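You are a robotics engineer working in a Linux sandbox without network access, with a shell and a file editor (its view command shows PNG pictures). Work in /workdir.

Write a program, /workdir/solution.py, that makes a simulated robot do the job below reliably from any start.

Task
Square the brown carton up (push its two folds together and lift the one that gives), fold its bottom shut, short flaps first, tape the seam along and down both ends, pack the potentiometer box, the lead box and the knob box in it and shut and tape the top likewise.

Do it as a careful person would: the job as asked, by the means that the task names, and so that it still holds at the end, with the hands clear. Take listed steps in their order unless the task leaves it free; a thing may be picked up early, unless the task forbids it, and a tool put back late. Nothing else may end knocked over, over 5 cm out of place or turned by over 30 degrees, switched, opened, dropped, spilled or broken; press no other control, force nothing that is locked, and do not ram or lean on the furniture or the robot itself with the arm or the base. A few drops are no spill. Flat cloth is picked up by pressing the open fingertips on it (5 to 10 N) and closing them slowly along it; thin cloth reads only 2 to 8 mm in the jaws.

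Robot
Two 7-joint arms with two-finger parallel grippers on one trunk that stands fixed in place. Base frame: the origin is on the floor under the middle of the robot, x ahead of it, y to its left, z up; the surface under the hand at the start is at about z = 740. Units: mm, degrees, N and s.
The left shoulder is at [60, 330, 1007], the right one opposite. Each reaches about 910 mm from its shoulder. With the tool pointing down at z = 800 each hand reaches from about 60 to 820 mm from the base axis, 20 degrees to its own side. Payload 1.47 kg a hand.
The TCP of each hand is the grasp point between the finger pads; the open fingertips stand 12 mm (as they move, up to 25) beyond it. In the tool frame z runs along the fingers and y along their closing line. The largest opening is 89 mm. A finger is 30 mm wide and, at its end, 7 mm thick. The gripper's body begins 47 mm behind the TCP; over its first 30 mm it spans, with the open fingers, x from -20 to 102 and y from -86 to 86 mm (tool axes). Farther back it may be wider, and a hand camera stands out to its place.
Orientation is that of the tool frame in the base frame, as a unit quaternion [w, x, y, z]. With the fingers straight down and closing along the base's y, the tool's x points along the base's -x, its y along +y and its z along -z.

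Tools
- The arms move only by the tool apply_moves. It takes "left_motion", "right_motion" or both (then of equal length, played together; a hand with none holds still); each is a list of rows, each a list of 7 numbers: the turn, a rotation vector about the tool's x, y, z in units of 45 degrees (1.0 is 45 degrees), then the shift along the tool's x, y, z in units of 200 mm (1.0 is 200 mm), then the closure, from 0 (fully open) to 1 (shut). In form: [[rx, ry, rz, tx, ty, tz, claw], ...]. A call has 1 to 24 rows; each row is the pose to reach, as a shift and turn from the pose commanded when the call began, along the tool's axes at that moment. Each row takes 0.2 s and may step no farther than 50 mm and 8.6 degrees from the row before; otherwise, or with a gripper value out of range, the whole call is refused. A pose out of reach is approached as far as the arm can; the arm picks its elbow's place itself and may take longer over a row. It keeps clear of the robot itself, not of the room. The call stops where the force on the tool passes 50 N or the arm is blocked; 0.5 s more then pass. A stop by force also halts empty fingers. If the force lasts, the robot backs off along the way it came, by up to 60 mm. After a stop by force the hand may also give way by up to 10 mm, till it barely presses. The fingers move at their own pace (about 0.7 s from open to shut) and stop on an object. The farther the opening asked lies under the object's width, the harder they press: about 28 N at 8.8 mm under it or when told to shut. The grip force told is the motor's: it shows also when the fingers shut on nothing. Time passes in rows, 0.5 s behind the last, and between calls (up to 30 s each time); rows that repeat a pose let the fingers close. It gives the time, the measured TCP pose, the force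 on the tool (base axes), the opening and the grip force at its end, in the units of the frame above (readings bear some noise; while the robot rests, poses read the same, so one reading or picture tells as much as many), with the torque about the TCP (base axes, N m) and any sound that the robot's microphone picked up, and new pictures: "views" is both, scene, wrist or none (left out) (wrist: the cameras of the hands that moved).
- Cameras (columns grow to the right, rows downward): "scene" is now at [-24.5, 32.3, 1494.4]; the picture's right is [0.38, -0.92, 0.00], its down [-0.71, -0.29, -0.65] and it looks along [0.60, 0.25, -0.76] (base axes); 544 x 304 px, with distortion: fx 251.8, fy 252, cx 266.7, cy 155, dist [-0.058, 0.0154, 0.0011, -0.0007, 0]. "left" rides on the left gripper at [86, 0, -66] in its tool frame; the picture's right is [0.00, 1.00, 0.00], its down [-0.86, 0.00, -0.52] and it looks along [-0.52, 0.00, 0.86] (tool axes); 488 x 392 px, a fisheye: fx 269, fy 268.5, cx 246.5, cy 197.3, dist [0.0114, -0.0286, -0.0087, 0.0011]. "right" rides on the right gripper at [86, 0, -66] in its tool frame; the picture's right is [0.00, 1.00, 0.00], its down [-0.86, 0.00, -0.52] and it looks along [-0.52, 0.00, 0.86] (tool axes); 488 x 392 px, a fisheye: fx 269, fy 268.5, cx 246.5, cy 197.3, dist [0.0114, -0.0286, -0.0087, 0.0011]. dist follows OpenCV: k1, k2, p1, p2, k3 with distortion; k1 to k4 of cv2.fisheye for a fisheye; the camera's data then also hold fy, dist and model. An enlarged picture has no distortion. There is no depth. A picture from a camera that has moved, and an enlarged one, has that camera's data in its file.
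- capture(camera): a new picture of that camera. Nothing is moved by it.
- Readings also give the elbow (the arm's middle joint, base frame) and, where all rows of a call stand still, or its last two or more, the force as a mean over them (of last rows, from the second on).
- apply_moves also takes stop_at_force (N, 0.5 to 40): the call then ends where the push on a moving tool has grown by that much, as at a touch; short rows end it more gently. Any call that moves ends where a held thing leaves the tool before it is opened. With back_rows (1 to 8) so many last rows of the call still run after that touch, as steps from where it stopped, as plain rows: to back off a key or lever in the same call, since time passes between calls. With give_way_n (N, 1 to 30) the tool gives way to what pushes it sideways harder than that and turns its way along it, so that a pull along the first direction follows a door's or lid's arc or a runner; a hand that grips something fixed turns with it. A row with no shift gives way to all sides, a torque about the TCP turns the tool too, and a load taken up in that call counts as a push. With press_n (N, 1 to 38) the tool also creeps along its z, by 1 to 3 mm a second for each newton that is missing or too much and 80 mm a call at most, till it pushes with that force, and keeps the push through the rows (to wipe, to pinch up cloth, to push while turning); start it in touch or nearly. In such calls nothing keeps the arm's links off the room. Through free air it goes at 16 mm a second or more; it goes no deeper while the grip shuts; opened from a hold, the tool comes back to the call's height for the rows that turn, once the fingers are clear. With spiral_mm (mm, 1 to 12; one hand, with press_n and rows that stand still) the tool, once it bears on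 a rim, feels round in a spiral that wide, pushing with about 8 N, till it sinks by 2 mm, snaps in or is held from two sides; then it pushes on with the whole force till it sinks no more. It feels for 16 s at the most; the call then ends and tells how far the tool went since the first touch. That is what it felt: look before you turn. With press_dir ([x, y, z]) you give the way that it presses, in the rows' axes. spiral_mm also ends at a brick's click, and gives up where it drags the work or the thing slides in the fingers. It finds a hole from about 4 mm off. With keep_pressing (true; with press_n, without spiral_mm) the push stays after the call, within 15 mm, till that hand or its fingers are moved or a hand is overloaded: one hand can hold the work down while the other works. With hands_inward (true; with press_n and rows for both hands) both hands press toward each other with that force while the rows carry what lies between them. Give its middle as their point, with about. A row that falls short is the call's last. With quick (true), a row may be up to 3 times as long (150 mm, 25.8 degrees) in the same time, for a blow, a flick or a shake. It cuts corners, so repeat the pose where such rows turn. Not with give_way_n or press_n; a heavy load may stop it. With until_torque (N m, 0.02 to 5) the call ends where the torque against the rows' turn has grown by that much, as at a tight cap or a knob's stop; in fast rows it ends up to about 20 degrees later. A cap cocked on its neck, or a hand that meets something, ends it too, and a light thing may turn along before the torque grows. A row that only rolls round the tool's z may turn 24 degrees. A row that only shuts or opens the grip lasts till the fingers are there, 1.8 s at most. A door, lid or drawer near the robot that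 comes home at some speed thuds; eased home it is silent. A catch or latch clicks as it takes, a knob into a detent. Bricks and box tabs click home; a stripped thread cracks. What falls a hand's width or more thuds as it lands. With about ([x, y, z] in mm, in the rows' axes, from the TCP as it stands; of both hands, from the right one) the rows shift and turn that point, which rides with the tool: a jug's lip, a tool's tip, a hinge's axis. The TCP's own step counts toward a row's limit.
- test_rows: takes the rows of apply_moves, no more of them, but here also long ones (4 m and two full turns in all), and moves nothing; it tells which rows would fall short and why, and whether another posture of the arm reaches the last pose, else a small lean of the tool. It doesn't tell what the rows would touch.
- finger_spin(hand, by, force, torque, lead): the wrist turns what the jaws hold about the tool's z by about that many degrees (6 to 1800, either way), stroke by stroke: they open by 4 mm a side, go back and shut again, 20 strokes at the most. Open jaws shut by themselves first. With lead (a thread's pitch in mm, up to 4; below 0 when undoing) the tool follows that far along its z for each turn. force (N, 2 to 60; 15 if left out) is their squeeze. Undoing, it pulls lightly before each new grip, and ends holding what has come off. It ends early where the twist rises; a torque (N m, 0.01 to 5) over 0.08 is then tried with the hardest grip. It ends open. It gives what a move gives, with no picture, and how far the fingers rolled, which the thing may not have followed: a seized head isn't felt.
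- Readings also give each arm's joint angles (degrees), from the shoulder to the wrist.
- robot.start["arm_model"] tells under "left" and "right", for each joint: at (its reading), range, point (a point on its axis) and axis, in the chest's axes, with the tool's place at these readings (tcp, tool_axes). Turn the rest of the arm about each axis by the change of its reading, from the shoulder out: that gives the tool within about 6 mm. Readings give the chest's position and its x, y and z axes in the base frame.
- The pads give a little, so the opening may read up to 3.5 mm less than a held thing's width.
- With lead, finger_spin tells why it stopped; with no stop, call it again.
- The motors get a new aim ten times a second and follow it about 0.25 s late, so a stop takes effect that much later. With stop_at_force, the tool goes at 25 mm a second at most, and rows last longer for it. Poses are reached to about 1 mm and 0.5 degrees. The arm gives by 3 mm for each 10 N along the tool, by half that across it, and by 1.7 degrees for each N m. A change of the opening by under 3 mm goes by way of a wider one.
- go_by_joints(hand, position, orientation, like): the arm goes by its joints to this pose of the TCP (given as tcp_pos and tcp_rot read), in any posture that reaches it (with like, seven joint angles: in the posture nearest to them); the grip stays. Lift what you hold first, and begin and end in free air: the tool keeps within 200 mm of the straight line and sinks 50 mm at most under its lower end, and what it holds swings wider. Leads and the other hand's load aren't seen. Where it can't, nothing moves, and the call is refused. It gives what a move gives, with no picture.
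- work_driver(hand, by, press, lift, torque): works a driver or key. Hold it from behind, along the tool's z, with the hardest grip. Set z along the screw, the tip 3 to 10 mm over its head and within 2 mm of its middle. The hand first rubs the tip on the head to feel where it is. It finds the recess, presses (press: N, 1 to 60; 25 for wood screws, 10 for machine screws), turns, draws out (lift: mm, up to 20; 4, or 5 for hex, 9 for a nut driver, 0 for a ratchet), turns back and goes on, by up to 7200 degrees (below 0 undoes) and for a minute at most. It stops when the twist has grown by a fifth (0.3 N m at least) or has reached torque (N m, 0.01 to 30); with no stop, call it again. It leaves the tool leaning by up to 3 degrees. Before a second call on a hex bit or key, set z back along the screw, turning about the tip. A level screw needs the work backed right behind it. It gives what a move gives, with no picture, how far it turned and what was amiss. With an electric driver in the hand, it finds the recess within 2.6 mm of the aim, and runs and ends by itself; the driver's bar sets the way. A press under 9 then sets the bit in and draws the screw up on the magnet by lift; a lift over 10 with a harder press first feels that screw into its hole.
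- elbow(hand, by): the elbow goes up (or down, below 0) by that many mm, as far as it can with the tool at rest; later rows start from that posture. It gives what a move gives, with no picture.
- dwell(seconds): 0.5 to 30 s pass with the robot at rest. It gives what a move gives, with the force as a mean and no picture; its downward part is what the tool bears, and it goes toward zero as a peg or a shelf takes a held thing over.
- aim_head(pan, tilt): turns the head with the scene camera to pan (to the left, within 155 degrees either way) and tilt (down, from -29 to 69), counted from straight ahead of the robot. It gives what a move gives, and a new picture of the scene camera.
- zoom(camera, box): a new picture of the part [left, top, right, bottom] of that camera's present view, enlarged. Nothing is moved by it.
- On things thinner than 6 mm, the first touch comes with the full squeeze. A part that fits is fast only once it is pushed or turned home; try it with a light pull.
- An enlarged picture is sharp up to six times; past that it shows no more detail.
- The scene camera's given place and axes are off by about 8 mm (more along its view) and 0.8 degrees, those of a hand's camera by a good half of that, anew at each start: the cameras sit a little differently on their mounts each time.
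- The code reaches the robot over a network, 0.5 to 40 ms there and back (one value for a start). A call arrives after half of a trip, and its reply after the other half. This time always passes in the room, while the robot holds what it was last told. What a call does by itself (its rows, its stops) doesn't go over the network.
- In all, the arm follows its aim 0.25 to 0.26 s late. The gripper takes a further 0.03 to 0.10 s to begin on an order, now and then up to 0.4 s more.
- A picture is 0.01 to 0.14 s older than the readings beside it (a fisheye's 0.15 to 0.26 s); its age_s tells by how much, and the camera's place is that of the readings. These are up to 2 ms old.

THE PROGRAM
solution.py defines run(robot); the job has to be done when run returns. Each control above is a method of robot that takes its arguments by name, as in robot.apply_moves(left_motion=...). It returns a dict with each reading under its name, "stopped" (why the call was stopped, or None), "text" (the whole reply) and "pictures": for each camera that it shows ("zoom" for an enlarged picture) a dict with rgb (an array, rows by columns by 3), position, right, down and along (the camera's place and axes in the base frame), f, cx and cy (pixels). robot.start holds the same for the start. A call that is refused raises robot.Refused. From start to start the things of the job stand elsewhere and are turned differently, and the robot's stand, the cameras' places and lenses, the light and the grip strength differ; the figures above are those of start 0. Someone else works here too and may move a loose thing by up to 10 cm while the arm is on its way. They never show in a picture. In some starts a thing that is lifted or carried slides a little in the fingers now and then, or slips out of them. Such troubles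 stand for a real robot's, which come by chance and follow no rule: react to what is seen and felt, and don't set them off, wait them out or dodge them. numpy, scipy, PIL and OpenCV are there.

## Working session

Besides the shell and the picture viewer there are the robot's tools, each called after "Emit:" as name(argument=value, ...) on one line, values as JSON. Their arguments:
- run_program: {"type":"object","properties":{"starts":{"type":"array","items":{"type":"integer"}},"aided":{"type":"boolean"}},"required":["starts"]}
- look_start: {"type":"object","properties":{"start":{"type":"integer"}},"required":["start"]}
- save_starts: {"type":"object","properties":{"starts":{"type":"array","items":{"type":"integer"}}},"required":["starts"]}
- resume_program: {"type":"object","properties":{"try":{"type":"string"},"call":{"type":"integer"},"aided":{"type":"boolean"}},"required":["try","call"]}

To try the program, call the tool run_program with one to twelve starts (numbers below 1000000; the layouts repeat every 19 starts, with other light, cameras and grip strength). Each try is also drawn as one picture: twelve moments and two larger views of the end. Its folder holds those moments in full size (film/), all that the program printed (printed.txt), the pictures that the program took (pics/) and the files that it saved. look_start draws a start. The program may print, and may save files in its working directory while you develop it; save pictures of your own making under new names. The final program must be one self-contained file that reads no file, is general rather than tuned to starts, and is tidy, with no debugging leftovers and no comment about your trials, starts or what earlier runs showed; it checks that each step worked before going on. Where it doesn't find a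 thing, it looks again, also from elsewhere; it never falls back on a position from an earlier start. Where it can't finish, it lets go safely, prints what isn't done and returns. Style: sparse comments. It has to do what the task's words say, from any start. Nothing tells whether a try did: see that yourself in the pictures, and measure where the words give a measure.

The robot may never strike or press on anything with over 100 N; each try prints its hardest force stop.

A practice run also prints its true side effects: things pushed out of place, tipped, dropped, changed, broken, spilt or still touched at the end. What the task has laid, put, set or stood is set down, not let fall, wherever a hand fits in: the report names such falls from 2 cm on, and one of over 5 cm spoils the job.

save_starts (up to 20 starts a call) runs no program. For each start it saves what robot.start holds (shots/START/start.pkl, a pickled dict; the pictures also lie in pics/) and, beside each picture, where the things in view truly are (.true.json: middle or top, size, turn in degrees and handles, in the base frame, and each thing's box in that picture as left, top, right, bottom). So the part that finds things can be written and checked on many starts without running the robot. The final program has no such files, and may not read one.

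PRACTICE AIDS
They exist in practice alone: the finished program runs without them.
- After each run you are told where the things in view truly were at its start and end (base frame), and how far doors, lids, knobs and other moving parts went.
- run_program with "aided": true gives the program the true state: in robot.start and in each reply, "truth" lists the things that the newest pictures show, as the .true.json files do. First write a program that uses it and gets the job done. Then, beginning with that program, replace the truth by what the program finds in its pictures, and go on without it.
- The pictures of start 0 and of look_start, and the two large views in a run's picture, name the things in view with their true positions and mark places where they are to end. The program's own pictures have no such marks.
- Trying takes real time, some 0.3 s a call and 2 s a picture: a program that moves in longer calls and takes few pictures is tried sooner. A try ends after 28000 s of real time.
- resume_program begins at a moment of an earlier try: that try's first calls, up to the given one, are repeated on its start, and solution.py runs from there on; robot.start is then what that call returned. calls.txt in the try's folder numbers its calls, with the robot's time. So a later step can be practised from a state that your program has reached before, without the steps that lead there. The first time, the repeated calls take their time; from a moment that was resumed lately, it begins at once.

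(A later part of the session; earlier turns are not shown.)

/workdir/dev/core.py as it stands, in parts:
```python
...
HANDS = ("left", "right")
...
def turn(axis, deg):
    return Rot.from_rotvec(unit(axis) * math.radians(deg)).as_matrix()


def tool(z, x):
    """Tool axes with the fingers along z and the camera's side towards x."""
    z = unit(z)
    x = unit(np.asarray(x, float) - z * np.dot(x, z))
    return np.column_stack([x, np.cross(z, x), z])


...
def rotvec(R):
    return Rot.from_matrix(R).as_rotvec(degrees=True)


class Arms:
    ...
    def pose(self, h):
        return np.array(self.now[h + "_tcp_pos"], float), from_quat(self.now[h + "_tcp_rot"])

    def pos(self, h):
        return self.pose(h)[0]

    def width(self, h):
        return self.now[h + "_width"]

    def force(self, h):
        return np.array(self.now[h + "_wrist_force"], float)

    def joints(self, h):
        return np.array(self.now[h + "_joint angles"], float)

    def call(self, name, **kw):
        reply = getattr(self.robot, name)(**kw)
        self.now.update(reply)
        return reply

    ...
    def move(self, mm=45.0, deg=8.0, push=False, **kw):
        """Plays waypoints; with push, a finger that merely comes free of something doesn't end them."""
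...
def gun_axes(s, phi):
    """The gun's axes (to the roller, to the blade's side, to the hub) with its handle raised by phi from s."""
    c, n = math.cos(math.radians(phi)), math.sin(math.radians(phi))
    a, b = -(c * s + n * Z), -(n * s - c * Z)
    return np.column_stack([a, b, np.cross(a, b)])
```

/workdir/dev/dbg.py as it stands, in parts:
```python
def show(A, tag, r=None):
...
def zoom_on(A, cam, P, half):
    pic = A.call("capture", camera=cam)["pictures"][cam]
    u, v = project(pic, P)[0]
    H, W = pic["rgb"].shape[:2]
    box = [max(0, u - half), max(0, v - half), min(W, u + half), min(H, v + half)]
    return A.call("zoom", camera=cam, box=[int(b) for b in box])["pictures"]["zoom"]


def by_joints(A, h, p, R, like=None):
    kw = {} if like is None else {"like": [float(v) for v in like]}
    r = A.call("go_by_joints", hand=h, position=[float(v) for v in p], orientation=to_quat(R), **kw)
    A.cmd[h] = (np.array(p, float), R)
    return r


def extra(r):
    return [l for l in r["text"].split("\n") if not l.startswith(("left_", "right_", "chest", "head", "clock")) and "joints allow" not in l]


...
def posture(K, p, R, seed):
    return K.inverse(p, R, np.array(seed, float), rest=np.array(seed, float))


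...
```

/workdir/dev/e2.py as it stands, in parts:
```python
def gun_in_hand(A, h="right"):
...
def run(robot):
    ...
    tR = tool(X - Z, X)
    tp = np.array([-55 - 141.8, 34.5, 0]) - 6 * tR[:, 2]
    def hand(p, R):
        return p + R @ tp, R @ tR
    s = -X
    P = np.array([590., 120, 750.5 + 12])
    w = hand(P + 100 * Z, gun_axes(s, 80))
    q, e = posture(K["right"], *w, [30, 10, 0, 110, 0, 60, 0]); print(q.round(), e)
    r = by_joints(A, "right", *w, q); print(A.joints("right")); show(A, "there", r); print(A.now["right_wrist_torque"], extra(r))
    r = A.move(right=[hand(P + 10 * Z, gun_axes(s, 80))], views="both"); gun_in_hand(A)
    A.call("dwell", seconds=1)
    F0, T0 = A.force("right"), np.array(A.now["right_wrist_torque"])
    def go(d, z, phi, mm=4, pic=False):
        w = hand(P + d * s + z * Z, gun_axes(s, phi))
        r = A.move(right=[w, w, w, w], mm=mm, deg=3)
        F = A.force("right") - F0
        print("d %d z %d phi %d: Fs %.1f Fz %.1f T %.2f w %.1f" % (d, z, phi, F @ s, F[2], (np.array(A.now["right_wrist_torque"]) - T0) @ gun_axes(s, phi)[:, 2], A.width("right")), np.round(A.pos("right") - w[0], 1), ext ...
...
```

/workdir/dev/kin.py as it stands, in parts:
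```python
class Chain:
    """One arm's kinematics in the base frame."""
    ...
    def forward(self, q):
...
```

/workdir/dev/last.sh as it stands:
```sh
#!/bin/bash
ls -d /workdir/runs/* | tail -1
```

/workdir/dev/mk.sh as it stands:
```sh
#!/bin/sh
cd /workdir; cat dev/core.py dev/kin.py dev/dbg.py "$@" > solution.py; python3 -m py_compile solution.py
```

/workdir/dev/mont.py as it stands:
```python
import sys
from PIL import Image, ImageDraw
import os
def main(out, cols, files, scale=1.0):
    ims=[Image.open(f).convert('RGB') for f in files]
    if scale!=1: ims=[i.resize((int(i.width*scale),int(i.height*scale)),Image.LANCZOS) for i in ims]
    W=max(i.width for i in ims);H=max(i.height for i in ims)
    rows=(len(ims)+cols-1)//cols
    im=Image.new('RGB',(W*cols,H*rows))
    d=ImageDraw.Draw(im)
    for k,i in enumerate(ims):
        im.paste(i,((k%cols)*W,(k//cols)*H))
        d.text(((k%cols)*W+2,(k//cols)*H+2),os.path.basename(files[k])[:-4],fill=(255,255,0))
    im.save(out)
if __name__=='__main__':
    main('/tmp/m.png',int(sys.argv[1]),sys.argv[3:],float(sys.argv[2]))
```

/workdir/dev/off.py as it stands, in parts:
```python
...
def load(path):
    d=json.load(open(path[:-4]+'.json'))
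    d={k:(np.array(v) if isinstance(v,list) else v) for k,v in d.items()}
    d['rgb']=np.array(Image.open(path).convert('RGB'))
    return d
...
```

View /tmp/m.png

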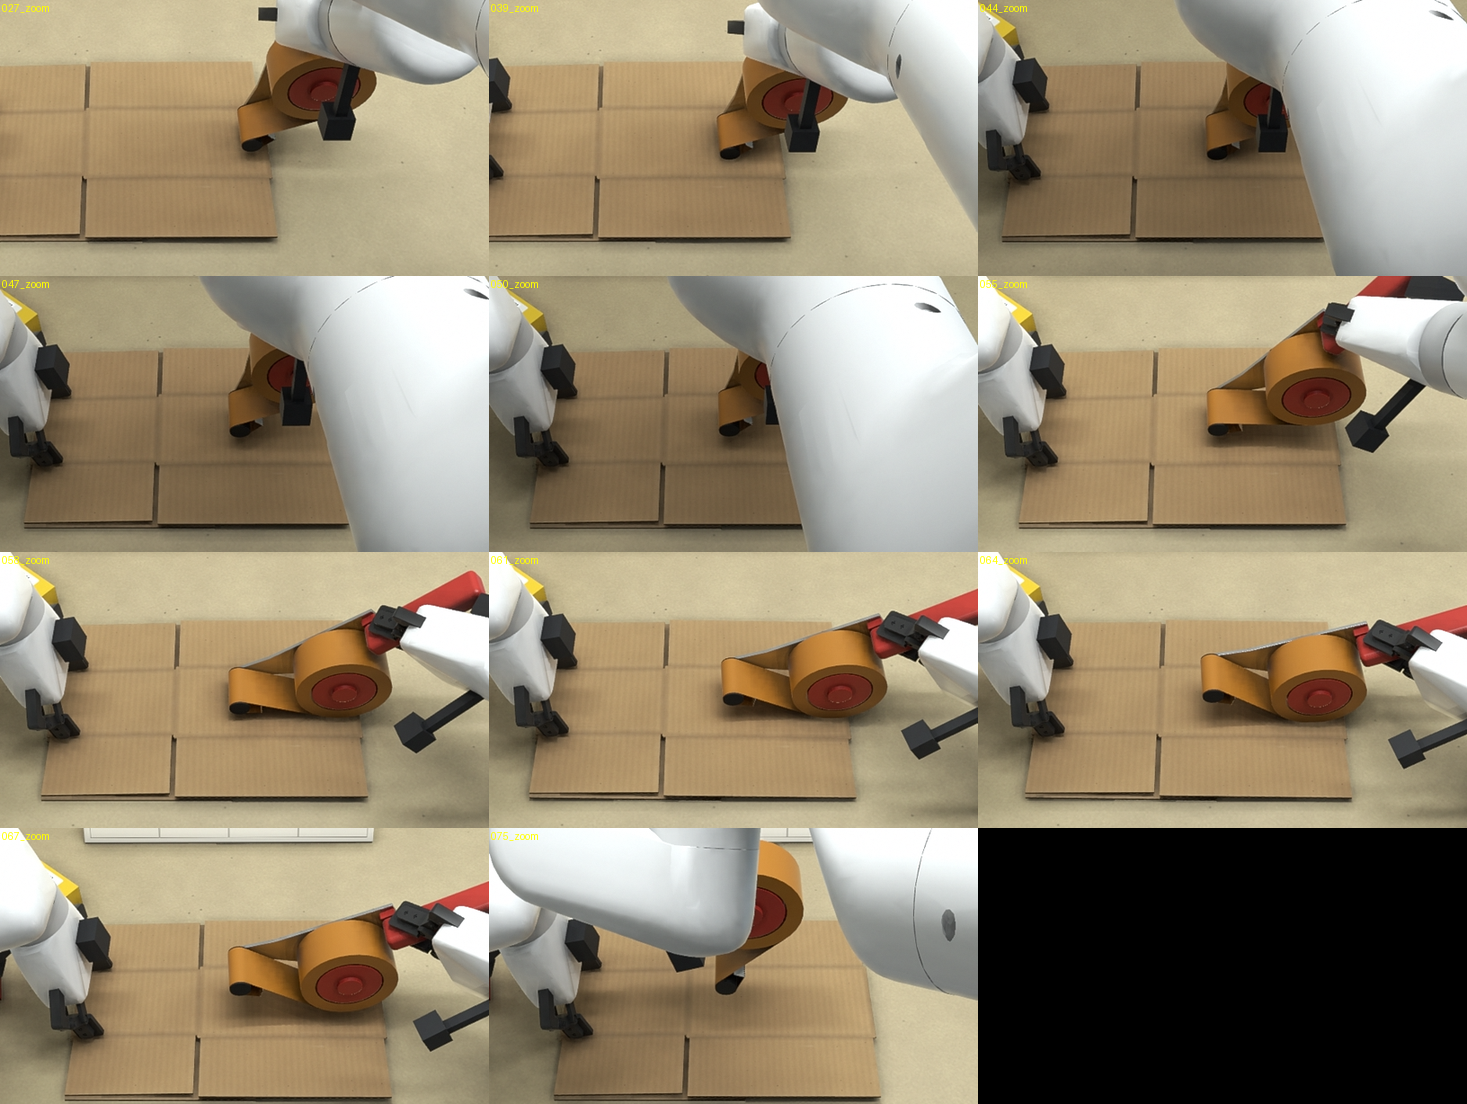

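```bash
cd /workdir; python3 - <<'E'
s=open('dev/e2.py').read()
s=s.replace('''    r = by_joints(A, "right", *w, q);''','''    r = A.move(right=[(A.cmd["right"][0] + [60, 50, 120],), w]);''')
open('dev/e2.py','w').write(s)
E
dev/mk.sh dev/e2.py
```

```text
(no output)
```

Emit:
resume_program(try="017_start17", call=13, aided=true)

```text
start 17: the program ran to its end; ended at 73 s after 34 calls; force stops 0; side effects: tape gun is still touched; picture: runs/020_start17/film.png
truly, at the start (base frame, mm): brown carton middle [468.0, 87.0, 742.0], turned -90.0 degrees; potentiometer box middle [353.0, 400.0, 760.0], turned 176.0 degrees; brown carton inside top [423.0, 87.0, 818.0], turned -90.0 degrees; lead box middle [492.0, 354.0, 760.0], turned 102.0 degrees; knob box middle [649.0, 271.0, 760.0], turned 50.0 degrees; brown carton back wall middle [468.0, -62.0, 751.0], turned to 178.0 degrees (shut 90.0, open 0.0); brown carton back bottom flap middle [379.0, -62.0, 751.0], turned to 0.0 degrees (shut 90.0, open 0.0); brown carton back top flap middle [557.0, -62.0, 751.0], turned to 0.0 degrees (shut 90.0, open 0.0); brown carton left wall middle [468.0, 123.0, 748.0], turned to 2.0 degrees (shut 90.0, open 0.0); brown carton front bottom flap middle [379.0, 87.0, 742.0], turned to 0.0 degrees (shut 90.0, open 0.0); brown carton front top flap middle [557.0, 87.0, 742.0], turned to 0.0 degrees (shut 90.0, open 0.0); brown carton left bottom flap middle [383.0, 123.0, 748.0], turned to 0.0 degrees (shut 90.0, open 0.0); brown carton left top flap middle [553.0, 123.0, 748.0], turned to 0.0 degrees (shut 90.0, open 0.0); red tape gun middle [497.0, -324.0, 769.0], turned 10.0 degrees; carton leaflet middle [847.0, 13.0, 873.0], turned -90.0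 degrees
truly, at the end (base frame, mm): brown carton middle [468.0, 87.0, 742.0], turned -90.0 degrees; potentiometer box middle [353.0, 400.0, 760.0], turned 176.0 degrees; brown carton inside top [423.0, 87.0, 818.0], turned -90.0 degrees; lead box middle [492.0, 354.0, 760.0], turned 102.0 degrees; knob box middle [649.0, 271.0, 760.0], turned 50.0 degrees; red tape gun middle [579.0, -254.0, 958.0], turned -4.0 degrees; brown carton back top flap middle [557.0, -62.0, 751.0], turned to 0.0 degrees (shut 90.0, open 0.0); brown carton back wall middle [468.0, -62.0, 751.0], turned to 178.0 degrees (shut 90.0, open 0.0); brown carton back bottom flap middle [379.0, -62.0, 751.0], turned to 0.0 degrees (shut 90.0, open 0.0); brown carton front top flap middle [557.0, 87.0, 742.0], turned to 0.0 degrees (shut 90.0, open 0.0); brown carton front bottom flap middle [379.0, 87.0, 742.0], turned to 0.0 degrees (shut 90.0, open 0.0)
truly, parts that move: brown carton back wall turns from 90 (shut) to 0 (open) degrees: 178 at the start, 178 to 178 on the way, 178 at the end; brown carton back bottom flap turns from 90 (shut) to 0 (open) degrees: 0 at the start, 0 to 0 on the way, 0 at the end; brown carton back top flap turns from 90 (shut) to 0 (open) degrees: 0 at the start, 0 to 0 on the way, 0 at the end; brown carton left wall turns from 90 (shut) to 0 (open) degrees: 2 at the start, 2 to 2 on the way, 2 at the end; brown carton front bottom flap turns from 90 (shut) to 0 (open) degrees: 0 at the start, 0 to 0 on the way, 0 at the end; brown carton front top flap turns from 90 (shut) to 0 (open) degrees: 0 at the start, 0 to 0 on the way, 0 at the end; brown carton left bottom flap turns from 90 (shut) to 0 (open) degrees: 0 at the start, 0 to 0 on the way, 0 at the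 end; brown carton left top flap turns from 90 (shut) to 0 (open) degrees: 0 at the start, 0 to 0 on the way, 0 at the end
-0.1 T -0.03 w 22.2 [  26.  -292.6   39.8] []
d 0 z -3 phi 80: Fs -0.7 Fz 0.0 T -0.02 w 22.2 [  28.4 -292.8   41.8] []
d 0 z -6 phi 80: Fs 0.0 Fz 1.2 T -0.01 w 22.2 [  30.1 -293.7   43.6] []
d 0 z -9 phi 80: Fs 0.4 Fz 0.3 T 0.01 w 22.2 [  32.3 -294.4   45.1] []
d 0 z -12 phi 80: Fs -0.5 Fz -0.5 T 0.00 w 22.2 [  32.  -293.2   47.6] ['right hand out of reach, approached as far as the arm can: row 1 (row 1: joint 7 at its end (1 is at the shoulder); short by 5.0 mm and 1.0 degrees)']
d 10 z -12 phi 80: Fs 0.8 Fz -0.5 T -0.01 w 22.2 [  35.5 -301.    45.5] []
d 40 z -12 phi 80: Fs 0.7 Fz 0.1 T -0.03 w 22.2 [  50.5 -324.4   35.5] []
d 70 z -12 phi 80: Fs 0.2 Fz -0.3 T 0.01 w 22.2 [  66.  -349.9   27.7] []
d 100 z -12 phi 80: Fs -0.2 Fz -0.1 T 0.00 w 22.2 [  81.8 -374.4   18.1] []
gun in tool: centre [ 38.8 -17.   45.6] handle [-26.7  -0.3 -20.7] angle 44.7 tilt 36
d 100 z -10 phi 110: Fs 0.4 Fz 0.2 T 0.04 w 22.2 [   3.4 -348.    48.9] ['right hand out of reach, approached as far as the arm can: row 1 (row 1: joint 6, 7 at its end (1 is at the shoulder); short by 4.0 mm and 1.0 degrees)']
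gun in tool: centre [ 39.  -16.5  46.5] handle [-27.2  -0.5 -20.8] angle 44.5 tilt 36
d 120 z -10 phi 110: Fs 1.5 Fz 0.3 T -0.02 w 22.2 [  20.8 -365.6   41. ] []
d 120 z -8 phi 45: Fs 0.4 Fz 0.3 T 0.04 w 22.2 [ 210.5 -519.3  -36.2] ['right hand out of reach, approached as far as the arm can: row 6 (row 6: joint 1, 6 at its end (1 is at the shoulder); short by 6.0 mm and 1.0 degrees)']
gun in tool: centre [ 38.3 -17.3  45.8] handle [-27.   -1.  -20.8] angle 44.5 tilt 36
d 160 z -8 phi 45: Fs -0.5 Fz -0.8 T 0.04 w 22.2 [ 248.4 -521.2  -38.7] ['right hand out of reach, approached as far as the arm can: row 2 (row 2: joint 1, 6 at its end (1 is at the shoulder); short by 5.0 mm and 0.0 degrees)']
d 160 z -8 phi 25: Fs 0.1 Fz 0.1 T 0.08 w 22.2 [ 298.2 -521.    11.5] ['right hand out of reach, approached as far as the arm can: row 1 (row 1: joint 1, 6 at its end (1 is at the shoulder); short by 4.0 mm and 1.0 degrees)']
d 200 z -8 phi 25: Fs 1.2 Fz 0.5 T 0.06 w 22.2 [ 333.5 -524.9    9.5] ['right hand out of reach, approached as far as the arm can: row 3 (row 3: joint 1, 6 at its end (1 is at the shoulder); short by 6.0 mm and 0.0 degrees)']
gun in tool: centre [ 38.9 -17.4  46.6] handle [-26.4  -0.3 -20.6] angle 44.1 tilt 35
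d 200 z 60 phi 60: Fs 0.5 Fz -0.7 T -0.02 w 22.2 [ 202.1 -383.5  -37. ] []
gun in tool: centre [ 38.5 -17.   45.6] handle [-27.1  -0.5 -20.7] angle 44.7 tilt 35
```

```bash
cd /workdir; d=$(dev/last.sh); echo $d; head -6 $d/printed.txt | cut -c1-300; python3 dev/mont.py 3 0.8 $d/pics/*_zoom.png
```

```text
/workdir/runs/020_start17
[31. 21.  1. 88. 46. 47. 93.] 0.10099361065917704
[-112.1  -63.3   68.5   94.3  -93.7  -94.9  175.1]
there t=21.8 | l p=[391.6, 456.7, 1081.9] e=[0.0, 0.4, 0.1]/0.0 F=[0.9, -0.3, 0.4] w=88.9 | r p=[533.9, -143.4, 1058.4] e=[-55.2, -259.2, -8.1]/74.9 F=[0.1, -0.3, -4.6] w=22.2
[-0.02, 0.35, 0.0] ['right hand out of reach, approached as far as the arm can: row 10 (row 10: joint 6, 7 at its end (1 is at the shoulder); short by 12.0 mm and 3.0 degrees)']
gun in tool: centre [ 38.4 -16.9  45.6] handle [-26.9   0.2 -20.8] angle 44.6 tilt 37
d 0 z 0 phi 80: Fs 0.2 Fz -0.1 T -0.03 w 22.2 [  26.  -292.6   39.8] []
```

View /tmp/m.png

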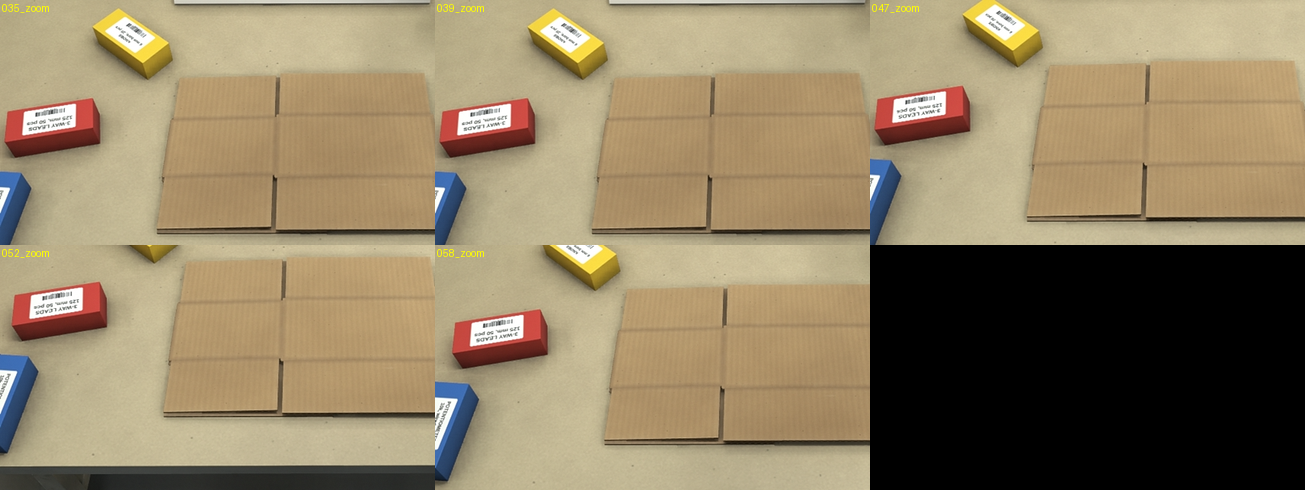

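```bash
cd /workdir; cat > /tmp/a.py <<'E'
exec(open('/workdir/dev/off.py').read())
s=pickle.load(open('/workdir/shots/17/start.pkl','rb'))
K=Chain(s,'right')
tR = tool(X - Z, X)
tp = np.array([-55 - 141.8, 34.5, 0]) - 6 * tR[:, 2]
def hand(p, R): return p + R @ tp, R @ tR
def follow(q,ways,rest=None,g=0.0,W=np.ones(7)):
    q=np.array(q,float)
    for w in ways:
        p0,R0,_,_=K.forward(q)
        p1=w[0]; R1=w[1] if len(w)>1 else R0
        v=rotvec(R0.T@R1)
        for t in np.linspace(0,1,101)[1:]:
            p=p0+(p1-p0)*t; R=R0@Rot.from_rotvec(v*t,degrees=True).as_matrix()
            for it in range(2):
                pp,RR,pts,ax=K.forward(q)
                e=np.r_[(p-pp)/300,np.radians(rotvec(R@RR.T))]
                J=np.r_[np.cross(ax,pp-pts).T/300,ax.T]
                G=np.diag(W)@J.T@np.linalg.inv(J@np.diag(W)@J.T+1e-4*np.eye(6))
                dq=G@e
                if rest is not None: dq+=(np.eye(7)-G@J)@np.radians(rest-q)*g
                q=np.clip(q+np.degrees(dq),K.lo,K.hi)
    return q
G=np.array([497., -324, 769]); Rg = turn(Z, 10)
p,R=hand(G + Rg @ np.array([141.8, -51.5, 0]),Rg)
q0=[-15.9,-13.1,-13.1,169.6,-61.5,-27.4,26.9]
print(K.forward(np.array(q0))[0],p+120*Z)
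P = np.array([468., -150, 752.7 + 12])
print('want [-18.9 -11.3  -9.6 170.6 -57.1 -29.7  23.2]', follow([-14.1,-13.2,-14.8,169.6,-61.,-27.1,26.8],[(p,),(p+113*Z,)]).round(1))
print('want [-46.4 -32.4 49.6 111.6 -154.5 -45.7 -1.8]')
print(follow(q0,[(p,),(p+160*Z,),hand(P+150*Z,gun_axes(Y,90))]).round(1))
for rest in ([0,0,0,90,0,60,0],q0,[0,0,0,0,0,0,0],[0,0,0,90,0,40,0]):
  for g in (0.002,0.01,0.05):
    print(rest,g,follow(q0,[(p,),(p+160*Z,),hand(P+150*Z,gun_axes(Y,90))],np.array(rest,float),g).round(1))
E
python3 /tmp/a.py
```

```text
[ 441.08231995 -350.2609335   892.9213748 ] [ 441.60940716 -351.0291084   893.24264069]
want [-18.9 -11.3  -9.6 170.6 -57.1 -29.7  23.2] [-15.1 -11.4 -13.  170.5 -56.4 -28.9  22.5]
want [-46.4 -32.4 49.6 111.6 -154.5 -45.7 -1.8]
[ -30.2  -23.7   45.8  111.  -175.   -42.5   17.9]
[0, 0, 0, 90, 0, 60, 0] 0.002 [ -31.   -24.    46.1  111.  -174.8  -42.6   17. ]
[0, 0, 0, 90, 0, 60, 0] 0.01 [ -51.   -35.9   49.8  113.2 -147.3  -47.    -8.7]
[0, 0, 0, 90, 0, 60, 0] 0.05 [  39.4  -38.4  -10.6  142.5  -42.3   41.2 -127.3]
[-15.9, -13.1, -13.1, 169.6, -61.5, -27.4, 26.9] 0.002 [ -30.3  -23.7   45.9  111.  -175.   -42.5   17.7]
[-15.9, -13.1, -13.1, 169.6, -61.5, -27.4, 26.9] 0.01 [ -45.1  -31.7   49.3  112.2 -156.   -44.8   -0.7]
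[-15.9, -13.1, -13.1, 169.6, -61.5, -27.4, 26.9] 0.05 [ -53.9  -38.2   49.9  113.8 -142.8  -48.5  -12.7]
[0, 0, 0, 0, 0, 0, 0] 0.002 [ -31.1  -24.1   46.2  111.  -174.7  -42.6   16.8]
[0, 0, 0, 0, 0, 0, 0] 0.01 [ -52.1  -36.7   49.8  113.4 -145.6  -47.5  -10.2]
[0, 0, 0, 0, 0, 0, 0] 0.05 [  35.4  -38.1   -7.6  142.8  -39.2   39.7 -129.4]
[0, 0, 0, 90, 0, 40, 0] 0.002 [ -31.3  -24.2   46.2  111.  -174.4  -42.6   16.6]
[0, 0, 0, 90, 0, 40, 0] 0.01 [ -52.   -36.6   49.8  113.4 -145.8  -47.4  -10.1]
[0, 0, 0, 90, 0, 40, 0] 0.05 [  37.2  -38.2   -8.9  142.7  -40.6   40.3 -128.5]
```

```bash
cd /workdir; python3 - <<'E'
s=open('dev/e1.py').read()
i=s.index('    s = Y\n')
s=s[:i]+'''    s = Y
    P = np.array([468., -150, 752.7 + 12])
    r = A.move(right=[hand(P + 150 * Z, gun_axes(s, 90))]); print(A.joints("right")); show(A, "there", r); print(A.now["right_wrist_torque"], extra(r))
    A.cmd["right"] = A.pose("right")
    r = A.move(right=[hand(P + 10 * Z, gun_axes(s, 90))], views="both"); gun_in_hand(A)
    A.call("dwell", seconds=1)
    F0, T0 = A.force("right"), np.array(A.now["right_wrist_torque"])
    def go(d, z, phi, mm=5, pic=False, x=0):
        w = hand(P + d * s + z * Z + x * X, gun_axes(s, phi))
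        r = A.move(right=[w, w, w, w], mm=mm if z < 5 else 20, deg=4)
        F = A.force("right") - F0
        print("x %d d %d z %d phi %d: Fs %.1f Fz %.1f T %.2f w %.1f" % (x, d, z, phi, F @ s, F[2], (np.array(A.now["right_wrist_torque"]) - T0) @ gun_axes(s, phi)[:, 2], A.width("right")), np.round(A.pos("right") - w[0], 1), extra(r))
        if pic:
            zoom_on(A, "scene", P + d * s + z * Z - 15 * s + x * X, 40)
    go(0, -7, 90); go(40, -7, 90); go(40, -5, 45); go(70, -5, 45); go(70, -5, 20); go(90, -5, 20); go(90, 30, 60); go(0, 30, 100, pic=True)
    x = -112
    go(0, 20, 90, x=x); go(0, -5, 90, x=x); go(60, -5, 90, x=x); go(60, -5, 50, x=x); go(100, -5, 50, x=x); go(100, 30, 90, x=x); go(0, 30, 100, x=x, pic=True)
    go(220, 30, 90); go(220, -8, 90); go(280, -8, 90); go(280, -8, 115); go(310, -8, 115); go(310, 30, 115, pic=True)
'''
open('dev/e2.py','w').write(s)
E
dev/mk.sh dev/e2.py
```

```text
(no output)
```

Emit:
resume_program(try="017_start17", call=13, aided=true)

```text
start 17: the program ran to its end; ended at 95 s after 32 calls; force stops 0; side effects: tape gun is still touched; picture: runs/021_start17/film.png
truly, at the start (base frame, mm): brown carton middle [468.0, 87.0, 742.0], turned -90.0 degrees; potentiometer box middle [353.0, 400.0, 760.0], turned 176.0 degrees; brown carton inside top [423.0, 87.0, 818.0], turned -90.0 degrees; lead box middle [492.0, 354.0, 760.0], turned 102.0 degrees; knob box middle [649.0, 271.0, 760.0], turned 50.0 degrees; brown carton back wall middle [468.0, -62.0, 751.0], turned to 178.0 degrees (shut 90.0, open 0.0); brown carton back bottom flap middle [379.0, -62.0, 751.0], turned to 0.0 degrees (shut 90.0, open 0.0); brown carton back top flap middle [557.0, -62.0, 751.0], turned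 to 0.0 degrees (shut 90.0, open 0.0); brown carton left wall middle [468.0, 123.0, 748.0], turned to 2.0 degrees (shut 90.0, open 0.0); brown carton front bottom flap middle [379.0, 87.0, 742.0], turned to 0.0 degrees (shut 90.0, open 0.0); brown carton front top flap middle [557.0, 87.0, 742.0], turned to 0.0 degrees (shut 90.0, open 0.0); brown carton left bottom flap middle [383.0, 123.0, 748.0], turned to 0.0 degrees (shut 90.0, open 0.0); brown carton left top flap middle [553.0, 123.0, 748.0], turned to 0.0 degrees (shut 90.0, open 0.0); red tape gun middle [497.0, -324.0, 769.0], turned 10.0 degrees; carton leaflet middle [847.0, 13.0, 873.0], turned -90.0 degrees
truly, at the end (base frame, mm): brown carton middle [530.0, 140.0, 742.0], turned -115.0 degrees; potentiometer box middle [353.0, 400.0, 760.0], turned 176.0 degrees; brown carton inside top [489.0, 160.0, 818.0], turned -115.0 degrees; lead box middle [492.0, 354.0, 760.0], turned 102.0 degrees; knob box middle [649.0, 271.0, 760.0], turned 50.0 degrees; red tape gun middle [464.0, -12.0, 926.0], turned 92.0 degrees; brown carton back wall middle [465.0, 5.0, 751.0], turned to 178.0 degrees (shut 90.0, open 0.0); brown carton right wall middle [450.0, -27.0, 744.0], turned to 2.0 degrees (shut 90.0, open 0.0); brown carton back top flap middle [545.0, -33.0, 751.0], turned to 0.0 degrees (shut 90.0, open 0.0); brown carton right top flap middle [527.0, -63.0, 744.0], turned to 0.1 degrees (shut 90.0, open 0.0); brown carton back bottom flap middle [385.0, 43.0, 751.0], turned to 0.4 degrees (shut 90.0, open 0.0); brown carton right bottom flap middle [373.0, 10.0, 744.0], turned to 0.0 degrees (shut 90.0, open 0.0); brown carton front top flap middle [610.0, 102.0, 742.0], turned to 0.0 degrees (shut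 90.0, open 0.0); brown carton front bottom flap middle [449.0, 179.0, 742.0], turned to 0.0 degrees (shut 90.0, open 0.0); brown carton left wall middle [545.0, 172.0, 748.0], turned to 2.0 degrees (shut 90.0, open 0.0); brown carton left top flap middle [621.0, 136.0, 748.0], turned to 0.0 degrees (shut 90.0, open 0.0)
truly, parts that move: brown carton back wall turns from 90 (shut) to 0 (open) degrees: 178 at the start, 178 to 178 on the way, 178 at the end; brown carton back bottom flap turns from 90 (shut) to 0 (open) degrees: 0 at the start, 0 to 0.4 on the way, 0.4 at the end; brown carton back top flap turns from 90 (shut) to 0 (open) degrees: 0 at the start, 0 to 0 on the way, 0 at the end; brown carton left wall turns from 90 (shut) to 0 (open) degrees: 2 at the start, 2 to 2 on the way, 2 at the end; brown carton front bottom flap turns from 90 (shut) to 0 (open) degrees: 0 at the start, 0 to 0 on the way, 0 at the end; brown carton front top flap turns from 90 (shut) to 0 (open) degrees: 0 at the start, 0 to 0 on the way, 0 at the end; brown carton left bottom flap turns from 90 (shut) to 0 (open) degrees: 0 at the start, 0 to 0 on the way, 0 at the end; brown carton left top flap turns from 90 (shut) to 0 (open) degrees: 0 at the start, 0 to 0 on the way, 0 at the end
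[ -46.8  -32.7   49.8  111.7 -154.3  -45.8   -2. ]
there t=24.8 | l p=[391.7, 456.3, 1081.8] e=[0.1, 0.0, 0.0]/0.0 F=[0.9, -0.3, 0.4] w=88.9 | r p=[463.5, -182.9, 1118.3] e=[-0.3, 1.6, 2.6]/0.1 F=[0.1, -0.3, -4.6] w=22.2
[0.09, 0.04, 0.0] []
gun in tool: centre [ 38.3 -16.9  45.6] handle [-27.3  -0.2 -20.3] angle 44.9 tilt 90
x 0 d 0 z -7 phi 90: Fs -1.2 Fz 8.1 T -0.08 w 22.2 [ 0.3 -0.9  2.2] []
x 0 d 40 z -7 phi 90: Fs 0.0 Fz 10.6 T -0.13 w 22.2 [ 0.3 -1.2  3.6] []
x 0 d 40 z -5 phi 45: Fs 0.2 Fz 1.6 T -0.08 w 22.0 [ 0.  -0.3 -0.3] []
x 0 d 70 z -5 phi 45: Fs 1.1 Fz 2.3 T 0.11 w 22.0 [ 0.4 -1.7  0.2] []
x 0 d 70 z -5 phi 20: Fs 0.1 Fz 6.8 T 0.66 w 22.0 [ -1.4 -39.6  43.6] ['right hand out of reach, approached as far as the arm can: row 7 (row 7: the arm is stretched; short by 4.0 mm and 1.0 degrees)']
x 0 d 90 z -5 phi 20: Fs 1.2 Fz 4.6 T 0.47 w 22.0 [ -3.1 -56.3  45.2] ['right hand out of reach, approached as far as the arm can: row 2 (row 2: joint 6 at its end (1 is at the shoulder); short by 6.0 mm and 0.0 degrees)']
x 0 d 90 z 30 phi 60: Fs 1.8 Fz 2.2 T -0.06 w 22.0 [ -3.2 -87.3  10.9] []
x 0 d 0 z 30 phi 100: Fs 1.4 Fz 0.9 T 0.18 w 22.0 [  1.9 -76.8 -55.3] []
x -112 d 0 z 20 phi 90: Fs 1.3 Fz 0.2 T 0.13 w 22.0 [  0.5 -80.9 -47.3] []
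x -112 d 0 z -5 phi 90: Fs -1.6 Fz 19.5 T -1.44 w 23.4 [  1.9 -72.7 -35.8] []
x -112 d 60 z -5 phi 90: Fs 0.7 Fz 3.4 T -0.08 w 22.1 [  0.  -75.  -28.3] []
x -112 d 60 z -5 phi 50: Fs 1.4 Fz 6.5 T 0.21 w 22.1 [ -1.9 -73.6  12.3] []
x -112 d 100 z -5 phi 50: Fs 1.3 Fz 1.2 T -0.12 w 22.1 [ -3.  -76.3  22.3] []
x -112 d 100 z 30 phi 90: Fs 0.8 Fz 0.4 T 0.13 w 22.1 [ -0.5 -86.1 -18.8] []
x -112 d 0 z 30 phi 100: Fs 0.8 Fz 0.3 T 0.17 w 22.1 [  0.8 -78.1 -56.9] []
x 0 d 220 z 30 phi 90: Fs 1.2 Fz 0.5 T 0.11 w 22.1 [ -1.3 -89.   15.1] []
x 0 d 220 z -8 phi 90: Fs 0.3 Fz 0.8 T 0.09 w 22.1 [ -2.  -78.8  17.5] []
x 0 d 280 z -8 phi 90: Fs 0.8 Fz 1.0 T 0.10 w 22.1 [ -3.1 -82.5  32.6] []
x 0 d 280 z -8 phi 115: Fs 1.0 Fz 1.3 T 0.25 w 22.1 [ -1.  -70.   12.1] []
x 0 d 310 z -8 phi 115: Fs 1.0 Fz 0.2 T 0.24 w 22.1 [ -2.5 -70.5  20.2] []
x 0 d 310 z 30 phi 115: Fs 1.3 Fz 1.0 T 0.28 w 22.1 [ -2.9 -80.8  18.4] []
```

```bash
cd /workdir; d=$(dev/last.sh); echo $d; head -8 $d/printed.txt | cut -c1-200; python3 dev/mont.py 3 0.8 $d/pics/*_zoom.png
```

```text
/workdir/runs/021_start17
[ -46.8  -32.7   49.8  111.7 -154.3  -45.8   -2. ]
there t=24.8 | l p=[391.7, 456.3, 1081.8] e=[0.1, 0.0, 0.0]/0.0 F=[0.9, -0.3, 0.4] w=88.9 | r p=[463.5, -182.9, 1118.3] e=[-0.3, 1.6, 2.6]/0.1 F=[0.1, -0.3, -4.6] w=22.2
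[0.09, 0.04, 0.0] []
gun in tool: centre [ 38.3 -16.9  45.6] handle [-27.3  -0.2 -20.3] angle 44.9 tilt 90
x 0 d 0 z -7 phi 90: Fs -1.2 Fz 8.1 T -0.08 w 22.2 [ 0.3 -0.9  2.2] []
x 0 d 40 z -7 phi 90: Fs 0.0 Fz 10.6 T -0.13 w 22.2 [ 0.3 -1.2  3.6] []
x 0 d 40 z -5 phi 45: Fs 0.2 Fz 1.6 T -0.08 w 22.0 [ 0.  -0.3 -0.3] []
x 0 d 70 z -5 phi 45: Fs 1.1 Fz 2.3 T 0.11 w 22.0 [ 0.4 -1.7  0.2] []
```

View /tmp/m.png

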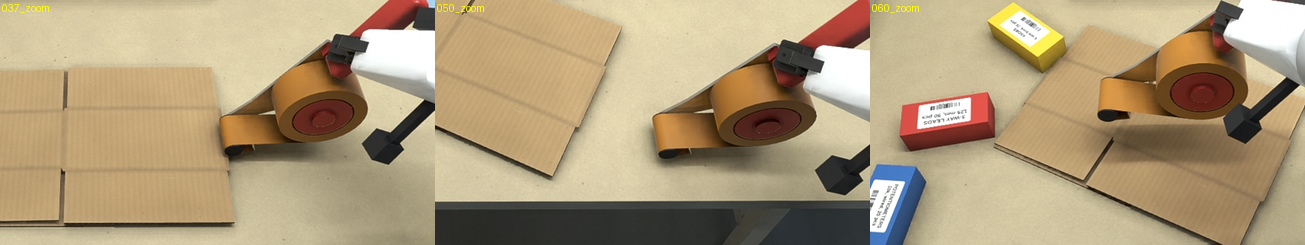

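```bash
cd /workdir
cat dev/exp_square.py; tail -5 runs/013_start17/calls.txt; tail -8 runs/013_start17/printed.txt | cut -c1-300; diff <(sed -n '/^def run/,$p' runs/013_start17/solution.py) <(sed -n '/^def run/,$p' dev/exp_square.py) | head; cat dev/last.sh
```

```text
def run(robot):
    A = Arms(robot)
    K = {h: Chain(robot.start, h) for h in HANDS}
    A.call("aim_head", pan=0, tilt=52)
    xl, yl, yr = 468, 197.5, -172
    RL, RR = turn(X, -4) @ tool(-Z, Y), turn(X, -6) @ tool(-Z, -Y)
    corner = np.array([-15., 0, 12])
    cl = np.array([xl, yl + 4, 743.])
    pl = cl - RL @ corner
    pr = np.array([xl, yr - 6, 741.5]) - RR @ corner
    for h, p, R, seed in (("left", pl, RL, [0, 10, 0, 110, 0, 60, 90]), ("right", pr, RR, [20, 10, 0, 110, 0, 60, 110])):
        q, e = posture(K[h], p + 150 * Z, R, seed)
        r = by_joints(A, h, p + 150 * Z, R, q)
    r = A.move(left=[(pl + 15 * Z, RL)], right=[(pr + 15 * Z, RR)])
    r = A.move(left=[(pl,)], right=[(pr,)], mm=4)
    p0 = pr + 10 * Y
    r = A.move(right=[(p0 + 8 * Y,), (p0 + 8 * Y + 20 * Z,), (p0 + 32 * Y + 20 * Z,), (p0 + 12 * Y + 30 * Z,)], mm=4)
    show(A, "pop", r); snap(A)
    hinge = np.array([xl, cl[1] - 221, 743])
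    def fold(al, extra=0):
        a = math.radians(al)
        return hinge + (150 - extra) * (-math.cos(a) * Y + math.sin(a) * Z)
    als = np.linspace(20, 75, 12)
    Ls = [turn(X, -4 - 10 * (a - 20) / 55) @ tool(-Z, Y) for a in als]
    r = A.move(right=[(fold(a, 6) - 9 * Z - RR @ corner,) for a in als], left=[(cl + (a - 20) / 55 * 6 * Z - R @ corner, R) for a, R in zip(als, Ls)])
    show(A, "75", r); snap(A)
    r = A.move(right=[(fold(a, 0) - 9 * Z - RR @ corner,) for a in (65, 55, 45, 40)] + [(fold(40) - 30 * Y + 40 * Z,)])
    show(A, "off", r); snap(A, "REST")
    RH = turn(X, 15) @ tool(-Z, X)
    w = 60
    hook = np.array([0, w / 2, tip(w)])
    def hk(al, down=8, y=0):
        return fold(al) - down * Z + y * Y - RH @ hook
    RL = turn(X, -25) @ tool(-Z, Y)
    pl = cl + 25 * Z - 10 * Y - RL @ corner
    r = A.move(right=[(hk(20, -60, -10), RH, closure(w)), (hk(20, 9, -8),)])
    als = np.linspace(20, 88, 15)
    Ls = [turn(X, -np.interp(a, [50, 88], [14, 25])) @ tool(-Z, Y) for a in als]
    r = A.move(right=[(hk(a, 8, np.interp(a, [20, 30, 60], [8, 10, 3])),) for a in als], left=[(cl + np.interp(a, [50, 88], [6, 20]) * Z - R @ corner, R) for a, R in zip(als, Ls)])
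    show(A, "88", r); snap(A)
    r = A.move(right=[(hk(88, 17),)], mm=3)
    show(A, "press", r); snap(A)
    r = A.move(left=[(pl + 40 * Y + 40 * Z,), (pl + 130 * Y + 200 * Z,)]); show(A, "left off"); snap(A)
    for peak in (135, 145, 155):
        r = A.move(right=[(hk(a, 19),) for a in np.linspace(90, peak, 12)], push=True)
        show(A, "peak", r); snap(A)
        r = A.move(right=[(hk(a, 12),) for a in np.linspace(peak, 90, 8)] + [(hk(85, 4),), (hk(70, 0),), (hk(55, -4),), (hk(55, -40),)], push=True); snap(A, "REST")
        r = A.move(right=[(hk(55, 0),), (hk(70, 2),), (hk(85, 4),), (hk(88, 17),)], mm=8); snap(A, "again")
35 56.8 s capture
36 59.8 s apply_moves
37 59.9 s capture
38 63.8 s apply_moves
39 63.8 s capture
peak t=45.1 | l p=[464.9, 339.2, 972.3] e=[-3.1, -1.0, -0.2]/0.1 F=[0.9, 0.0, 0.7] w=88.9 | r p=[474.5, 127.2, 862.1] e=[6.5, 0.2, 24.3]/1.6 F=[-2.9, -12.6, 35.7] w=65.9
 Bbf=0 Btf=0 bw=45 fbf=0 ftf=0 lbf=0 ltf=1 lw=135 rbf=-0 rtf=-0 rw=135 carton [473.0, 125.0, 742.0] yaw -90.0 tilt 0 z [740.0, 743.0]
REST Bbf=0 Btf=0 bw=105 fbf=0 ftf=0 lbf=0 ltf=1 lw=75 rbf=-0 carton [459.0, 101.0, 742.0] yaw -88.0 tilt 0 z [740.0, 743.0]
again Bbf=0 Btf=0 bw=95 fbf=0 ftf=0 lbf=0 ltf=1 lw=85 rbf=-0 carton [459.0, 103.0, 742.0] yaw -89.0 tilt 0 z [740.0, 744.0]
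peak t=56.8 | l p=[465.8, 339.3, 972.0] e=[-2.2, -0.9, -0.5]/0.2 F=[-0.6, 0.5, 1.3] w=88.9 | r p=[483.0, 137.5, 863.7] e=[0.0, 0.0, 0.0]/0.0 F=[-0.2, -1.2, 5.9] w=61.0 STOP stopped in row 5 (right hand): the force on the tool passed its limit at 58 N (the readings are from after the stop); the comma
 Bbf=0 Btf=0 bw=45 fbf=0 ftf=0 lbf=0 ltf=1 lw=135 rbf=-0 rtf=-0 rw=135 carton [470.0, 138.0, 742.0] yaw -90.0 tilt 0 z [740.0, 743.0]
REST Bbf=0 Btf=0 bw=91 fbf=0 ftf=0 lbf=0 ltf=1 lw=89 rbf=-0 carton [451.0, 107.0, 742.0] yaw -88.0 tilt 0 z [740.0, 743.0]
again Bbf=0 Btf=0 bw=88 fbf=0 ftf=0 lbf=0 ltf=1 lw=92 rbf=-0 carton [452.0, 107.0, 742.0] yaw -88.0 tilt 0 z [740.0, 744.0]
#!/bin/bash
ls -d /workdir/runs/* | tail -1
```

```bash
cd /workdir; cat > dev/plan.py <<'E'
exec(open('/workdir/dev/off.py').read())
st=pickle.load(open('/workdir/shots/17/start.pkl','rb'))
KK={h:Chain(st,h) for h in HANDS}
def follow(h,q,ways,n=12,g=0.02):
    K=KK[h]; q=np.array(q,float); rest=q.copy(); out=[]; worst=0
    for w in ways:
        p0,R0,_,_=K.forward(q)
        p1=w[0]; R1=w[1] if len(w)>1 else R0
        v=rotvec(R0.T@R1)
        for t in np.linspace(0,1,n+1)[1:]:
            p=p0+(p1-p0)*t; R=R0@Rot.from_rotvec(v*t,degrees=True).as_matrix()
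            for it in range(3):
                pp,RR,pts,ax=K.forward(q)
                e=np.r_[(p-pp)/300,np.radians(rotvec(R@RR.T))]
                J=np.r_[np.cross(ax,pp-pts).T/300,ax.T]
                G=J.T@np.linalg.inv(J@J.T+1e-4*np.eye(6))
                dq=G@e
                if it==0: dq+=(np.eye(7)-G@J)@np.radians(rest-q)*g
                q=np.clip(q+np.degrees(dq),K.lo,K.hi)
            pp,RR,_,_=K.forward(q)
            worst=max(worst,np.linalg.norm(p-pp)+5*np.linalg.norm(rotvec(R@RR.T)))
        out.append(q.copy())
    return np.array(out),worst
def links(h,q):
    p,R,pts,ax=KK[h].forward(q)
    z=R[:,2]; top=p-247*z
    return [(pts[0]-267*Z,pts[0],65),(pts[0],pts[2],62),(pts[2],pts[3],58),(pts[3],pts[4],58),(pts[4],top,52),(top,p-60*z,50),(p-60*z,p+10*z,25),(p+R@[92,0,-83],p+R@[40,0,-150],20)]
def segd(a,b,c,d):
    t=np.linspace(0,1,9)[:,None]
    A=a+(b-a)*t; B=c+(d-c)*t
    return np.linalg.norm(A[:,None]-B[None],axis=2).min()
def gap(L1,L2): return min(segd(a,b,c,d)-r-s for a,b,r in L1 for c,d,s in L2)
E
cat > /tmp/a.py <<'E'
exec(open('/workdir/dev/plan.py').read())
tR = turn(Y,-3)@tool(X - Z, X)
tp = np.array([-55 - 141.8, 34.5, 0]) - 6 * tR[:, 2]
def hand(p, R): return p + R @ tp, R @ tR
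for ang in (135,150,165,180):
  for c in ((450,0),(450,60),(500,-50),(500,0),(500,60),(540,0)):
    s=turn(Z,ang)@X; txt=f'{ang} {c}'
    for top in (919,845):
        C=np.array([*c,top])
        ws=[hand(C+d*s+z*Z,gun_axes(s,f)) for d,z,f in ((-135,-50,88),(-122,12,88),(-30,12,80),(110,12,42),(122,-50,42),(122,-50,65))]
        q,e=posture(KK['right'],*ws[0],[20,0,0,100,30,50,60])
        Q,w=follow('right',q,ws)
        mast=min(gap(links('right',x),[(np.array([-30,0,700.]),np.array([-30,0,1500.]),0)]) for x in Q)
        txt+=f' | e={max(e,w):.0f} j4 {Q[:,3].min():.0f}..{Q[:,3].max():.0f} j5 {Q[:,4].min():.0f}..{Q[:,4].max():.0f} j6 {Q[:,5].min():.0f}..{Q[:,5].max():.0f} j7 {Q[:,6].min():.0f}..{Q[:,6].max():.0f} mast {mast:.0f}'
    print(txt)
E
python3 /tmp/a.py
```

```text
135 (450, 0) | e=10 j4 117..130 j5 16..36 j6 29..44 j7 127..175 mast -39 | e=10 j4 123..140 j5 20..49 j6 17..39 j7 114..175 mast -37
135 (450, 60) | e=33 j4 103..124 j5 5..39 j6 24..49 j7 139..175 mast -30 | e=44 j4 108..133 j5 -1..51 j6 14..46 j7 126..175 mast -35
135 (500, -50) | e=11 j4 114..136 j5 8..39 j6 26..40 j7 119..175 mast 1 | e=9 j4 122..141 j5 18..51 j6 15..31 j7 106..175 mast 2
135 (500, 0) | e=33 j4 112..127 j5 9..35 j6 28..38 j7 127..175 mast -23 | e=36 j4 121..133 j5 9..48 j6 16..32 j7 114..175 mast -18
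135 (500, 60) | e=142 j4 102..117 j5 -4..36 j6 26..44 j7 137..175 mast -39 | e=296 j4 103..126 j5 -75..42 j6 16..69 j7 124..175 mast 32
135 (540, 0) | e=97 j4 104..124 j5 6..36 j6 25..39 j7 126..175 mast -9 | e=165 j4 112..129 j5 7..48 j6 16..29 j7 113..175 mast -13
150 (450, 0) | e=0 j4 110..144 j5 8..42 j6 21..46 j7 111..173 mast 6 | e=0 j4 118..150 j5 18..52 j6 9..37 j7 99..173 mast 12
150 (450, 60) | e=16 j4 106..134 j5 5..39 j6 22..42 j7 118..175 mast -19 | e=15 j4 115..139 j5 15..49 j6 11..32 j7 107..175 mast -16
150 (500, -50) | e=0 j4 101..152 j5 11..44 j6 14..52 j7 105..164 mast 59 | e=0 j4 110..155 j5 24..52 j6 3..44 j7 95..162 mast 62
150 (500, 0) | e=6 j4 99..143 j5 -4..42 j6 15..49 j7 110..175 mast 41 | e=5 j4 108..148 j5 7..51 j6 3..40 j7 100..175 mast 34
150 (500, 60) | e=55 j4 95..131 j5 0..39 j6 17..45 j7 117..175 mast 8 | e=97 j4 104..137 j5 10..48 j6 6..36 j7 107..175 mast -4
150 (540, 0) | e=14 j4 89..142 j5 -9..42 j6 10..52 j7 110..175 mast 62 | e=17 j4 98..145 j5 2..49 j6 -0..43 j7 101..175 mast 43
165 (450, 0) | e=0 j4 96..161 j5 29..44 j6 12..58 j7 99..146 mast 50 | e=0 j4 105..163 j5 43..53 j6 -2..50 j7 90..144 mast 41
165 (450, 60) | e=0 j4 92..151 j5 11..42 j6 8..54 j7 106..160 mast 26 | e=0 j4 101..154 j5 24..49 j6 -2..46 j7 97..158 mast 16
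165 (500, -50) | e=0 j4 86..168 j5 37..45 j6 5..65 j7 96..129 mast 113 | e=0 j4 96..170 j5 46..60 j6 -20..57 j7 88..123 mast 104
165 (500, 0) | e=0 j4 83..161 j5 26..44 j6 1..62 j7 100..141 mast 86 | e=0 j4 93..162 j5 44..49 j6 -16..53 j7 92..134 mast 80
165 (500, 60) | e=0 j4 78..151 j5 1..42 j6 0..59 j7 106..161 mast 71 | e=0 j4 89..154 j5 14..47 j6 -11..50 j7 98..157 mast 65
165 (540, 0) | e=0 j4 70..159 j5 22..43 j6 -6..66 j7 102..137 mast 111 | e=0 j4 82..160 j5 38..47 j6 -26..57 j7 94..126 mast 99
180 (450, 0) | e=0 j4 81..175 j5 41..59 j6 11..71 j7 92..109 mast 132 | e=0 j4 91..179 j5 44..71 j6 -31..62 j7 85..110 mast 132
180 (450, 60) | e=0 j4 75..166 j5 39..48 j6 -3..68 j7 98..118 mast 94 | e=0 j4 86..167 j5 40..70 j6 -38..59 j7 90..109 mast 73
180 (500, -50) | e=0 j4 68..179 j5 41..67 j6 17..78 j7 84..96 mast 179 | e=0 j4 80..178 j5 44..123 j6 11..69 j7 48..88 mast 145
180 (500, 0) | e=0 j4 64..171 j5 40..64 j6 -4..76 j7 90..100 mast 136 | e=0 j4 77..166 j5 42..132 j6 -1..66 j7 40..93 mast 96
180 (500, 60) | e=0 j4 55..164 j5 38..49 j6 -14..74 j7 99..106 mast 105 | e=4 j4 70..167 j5 30..68 j6 -42..64 j7 79..108 mast 83
180 (540, 0) | e=0 j4 41..168 j5 38..65 j6 -17..83 j7 76..105 mast 143 | e=0 j4 61..162 j5 40..139 j6 2..71 j7 19..96 mast 118
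```

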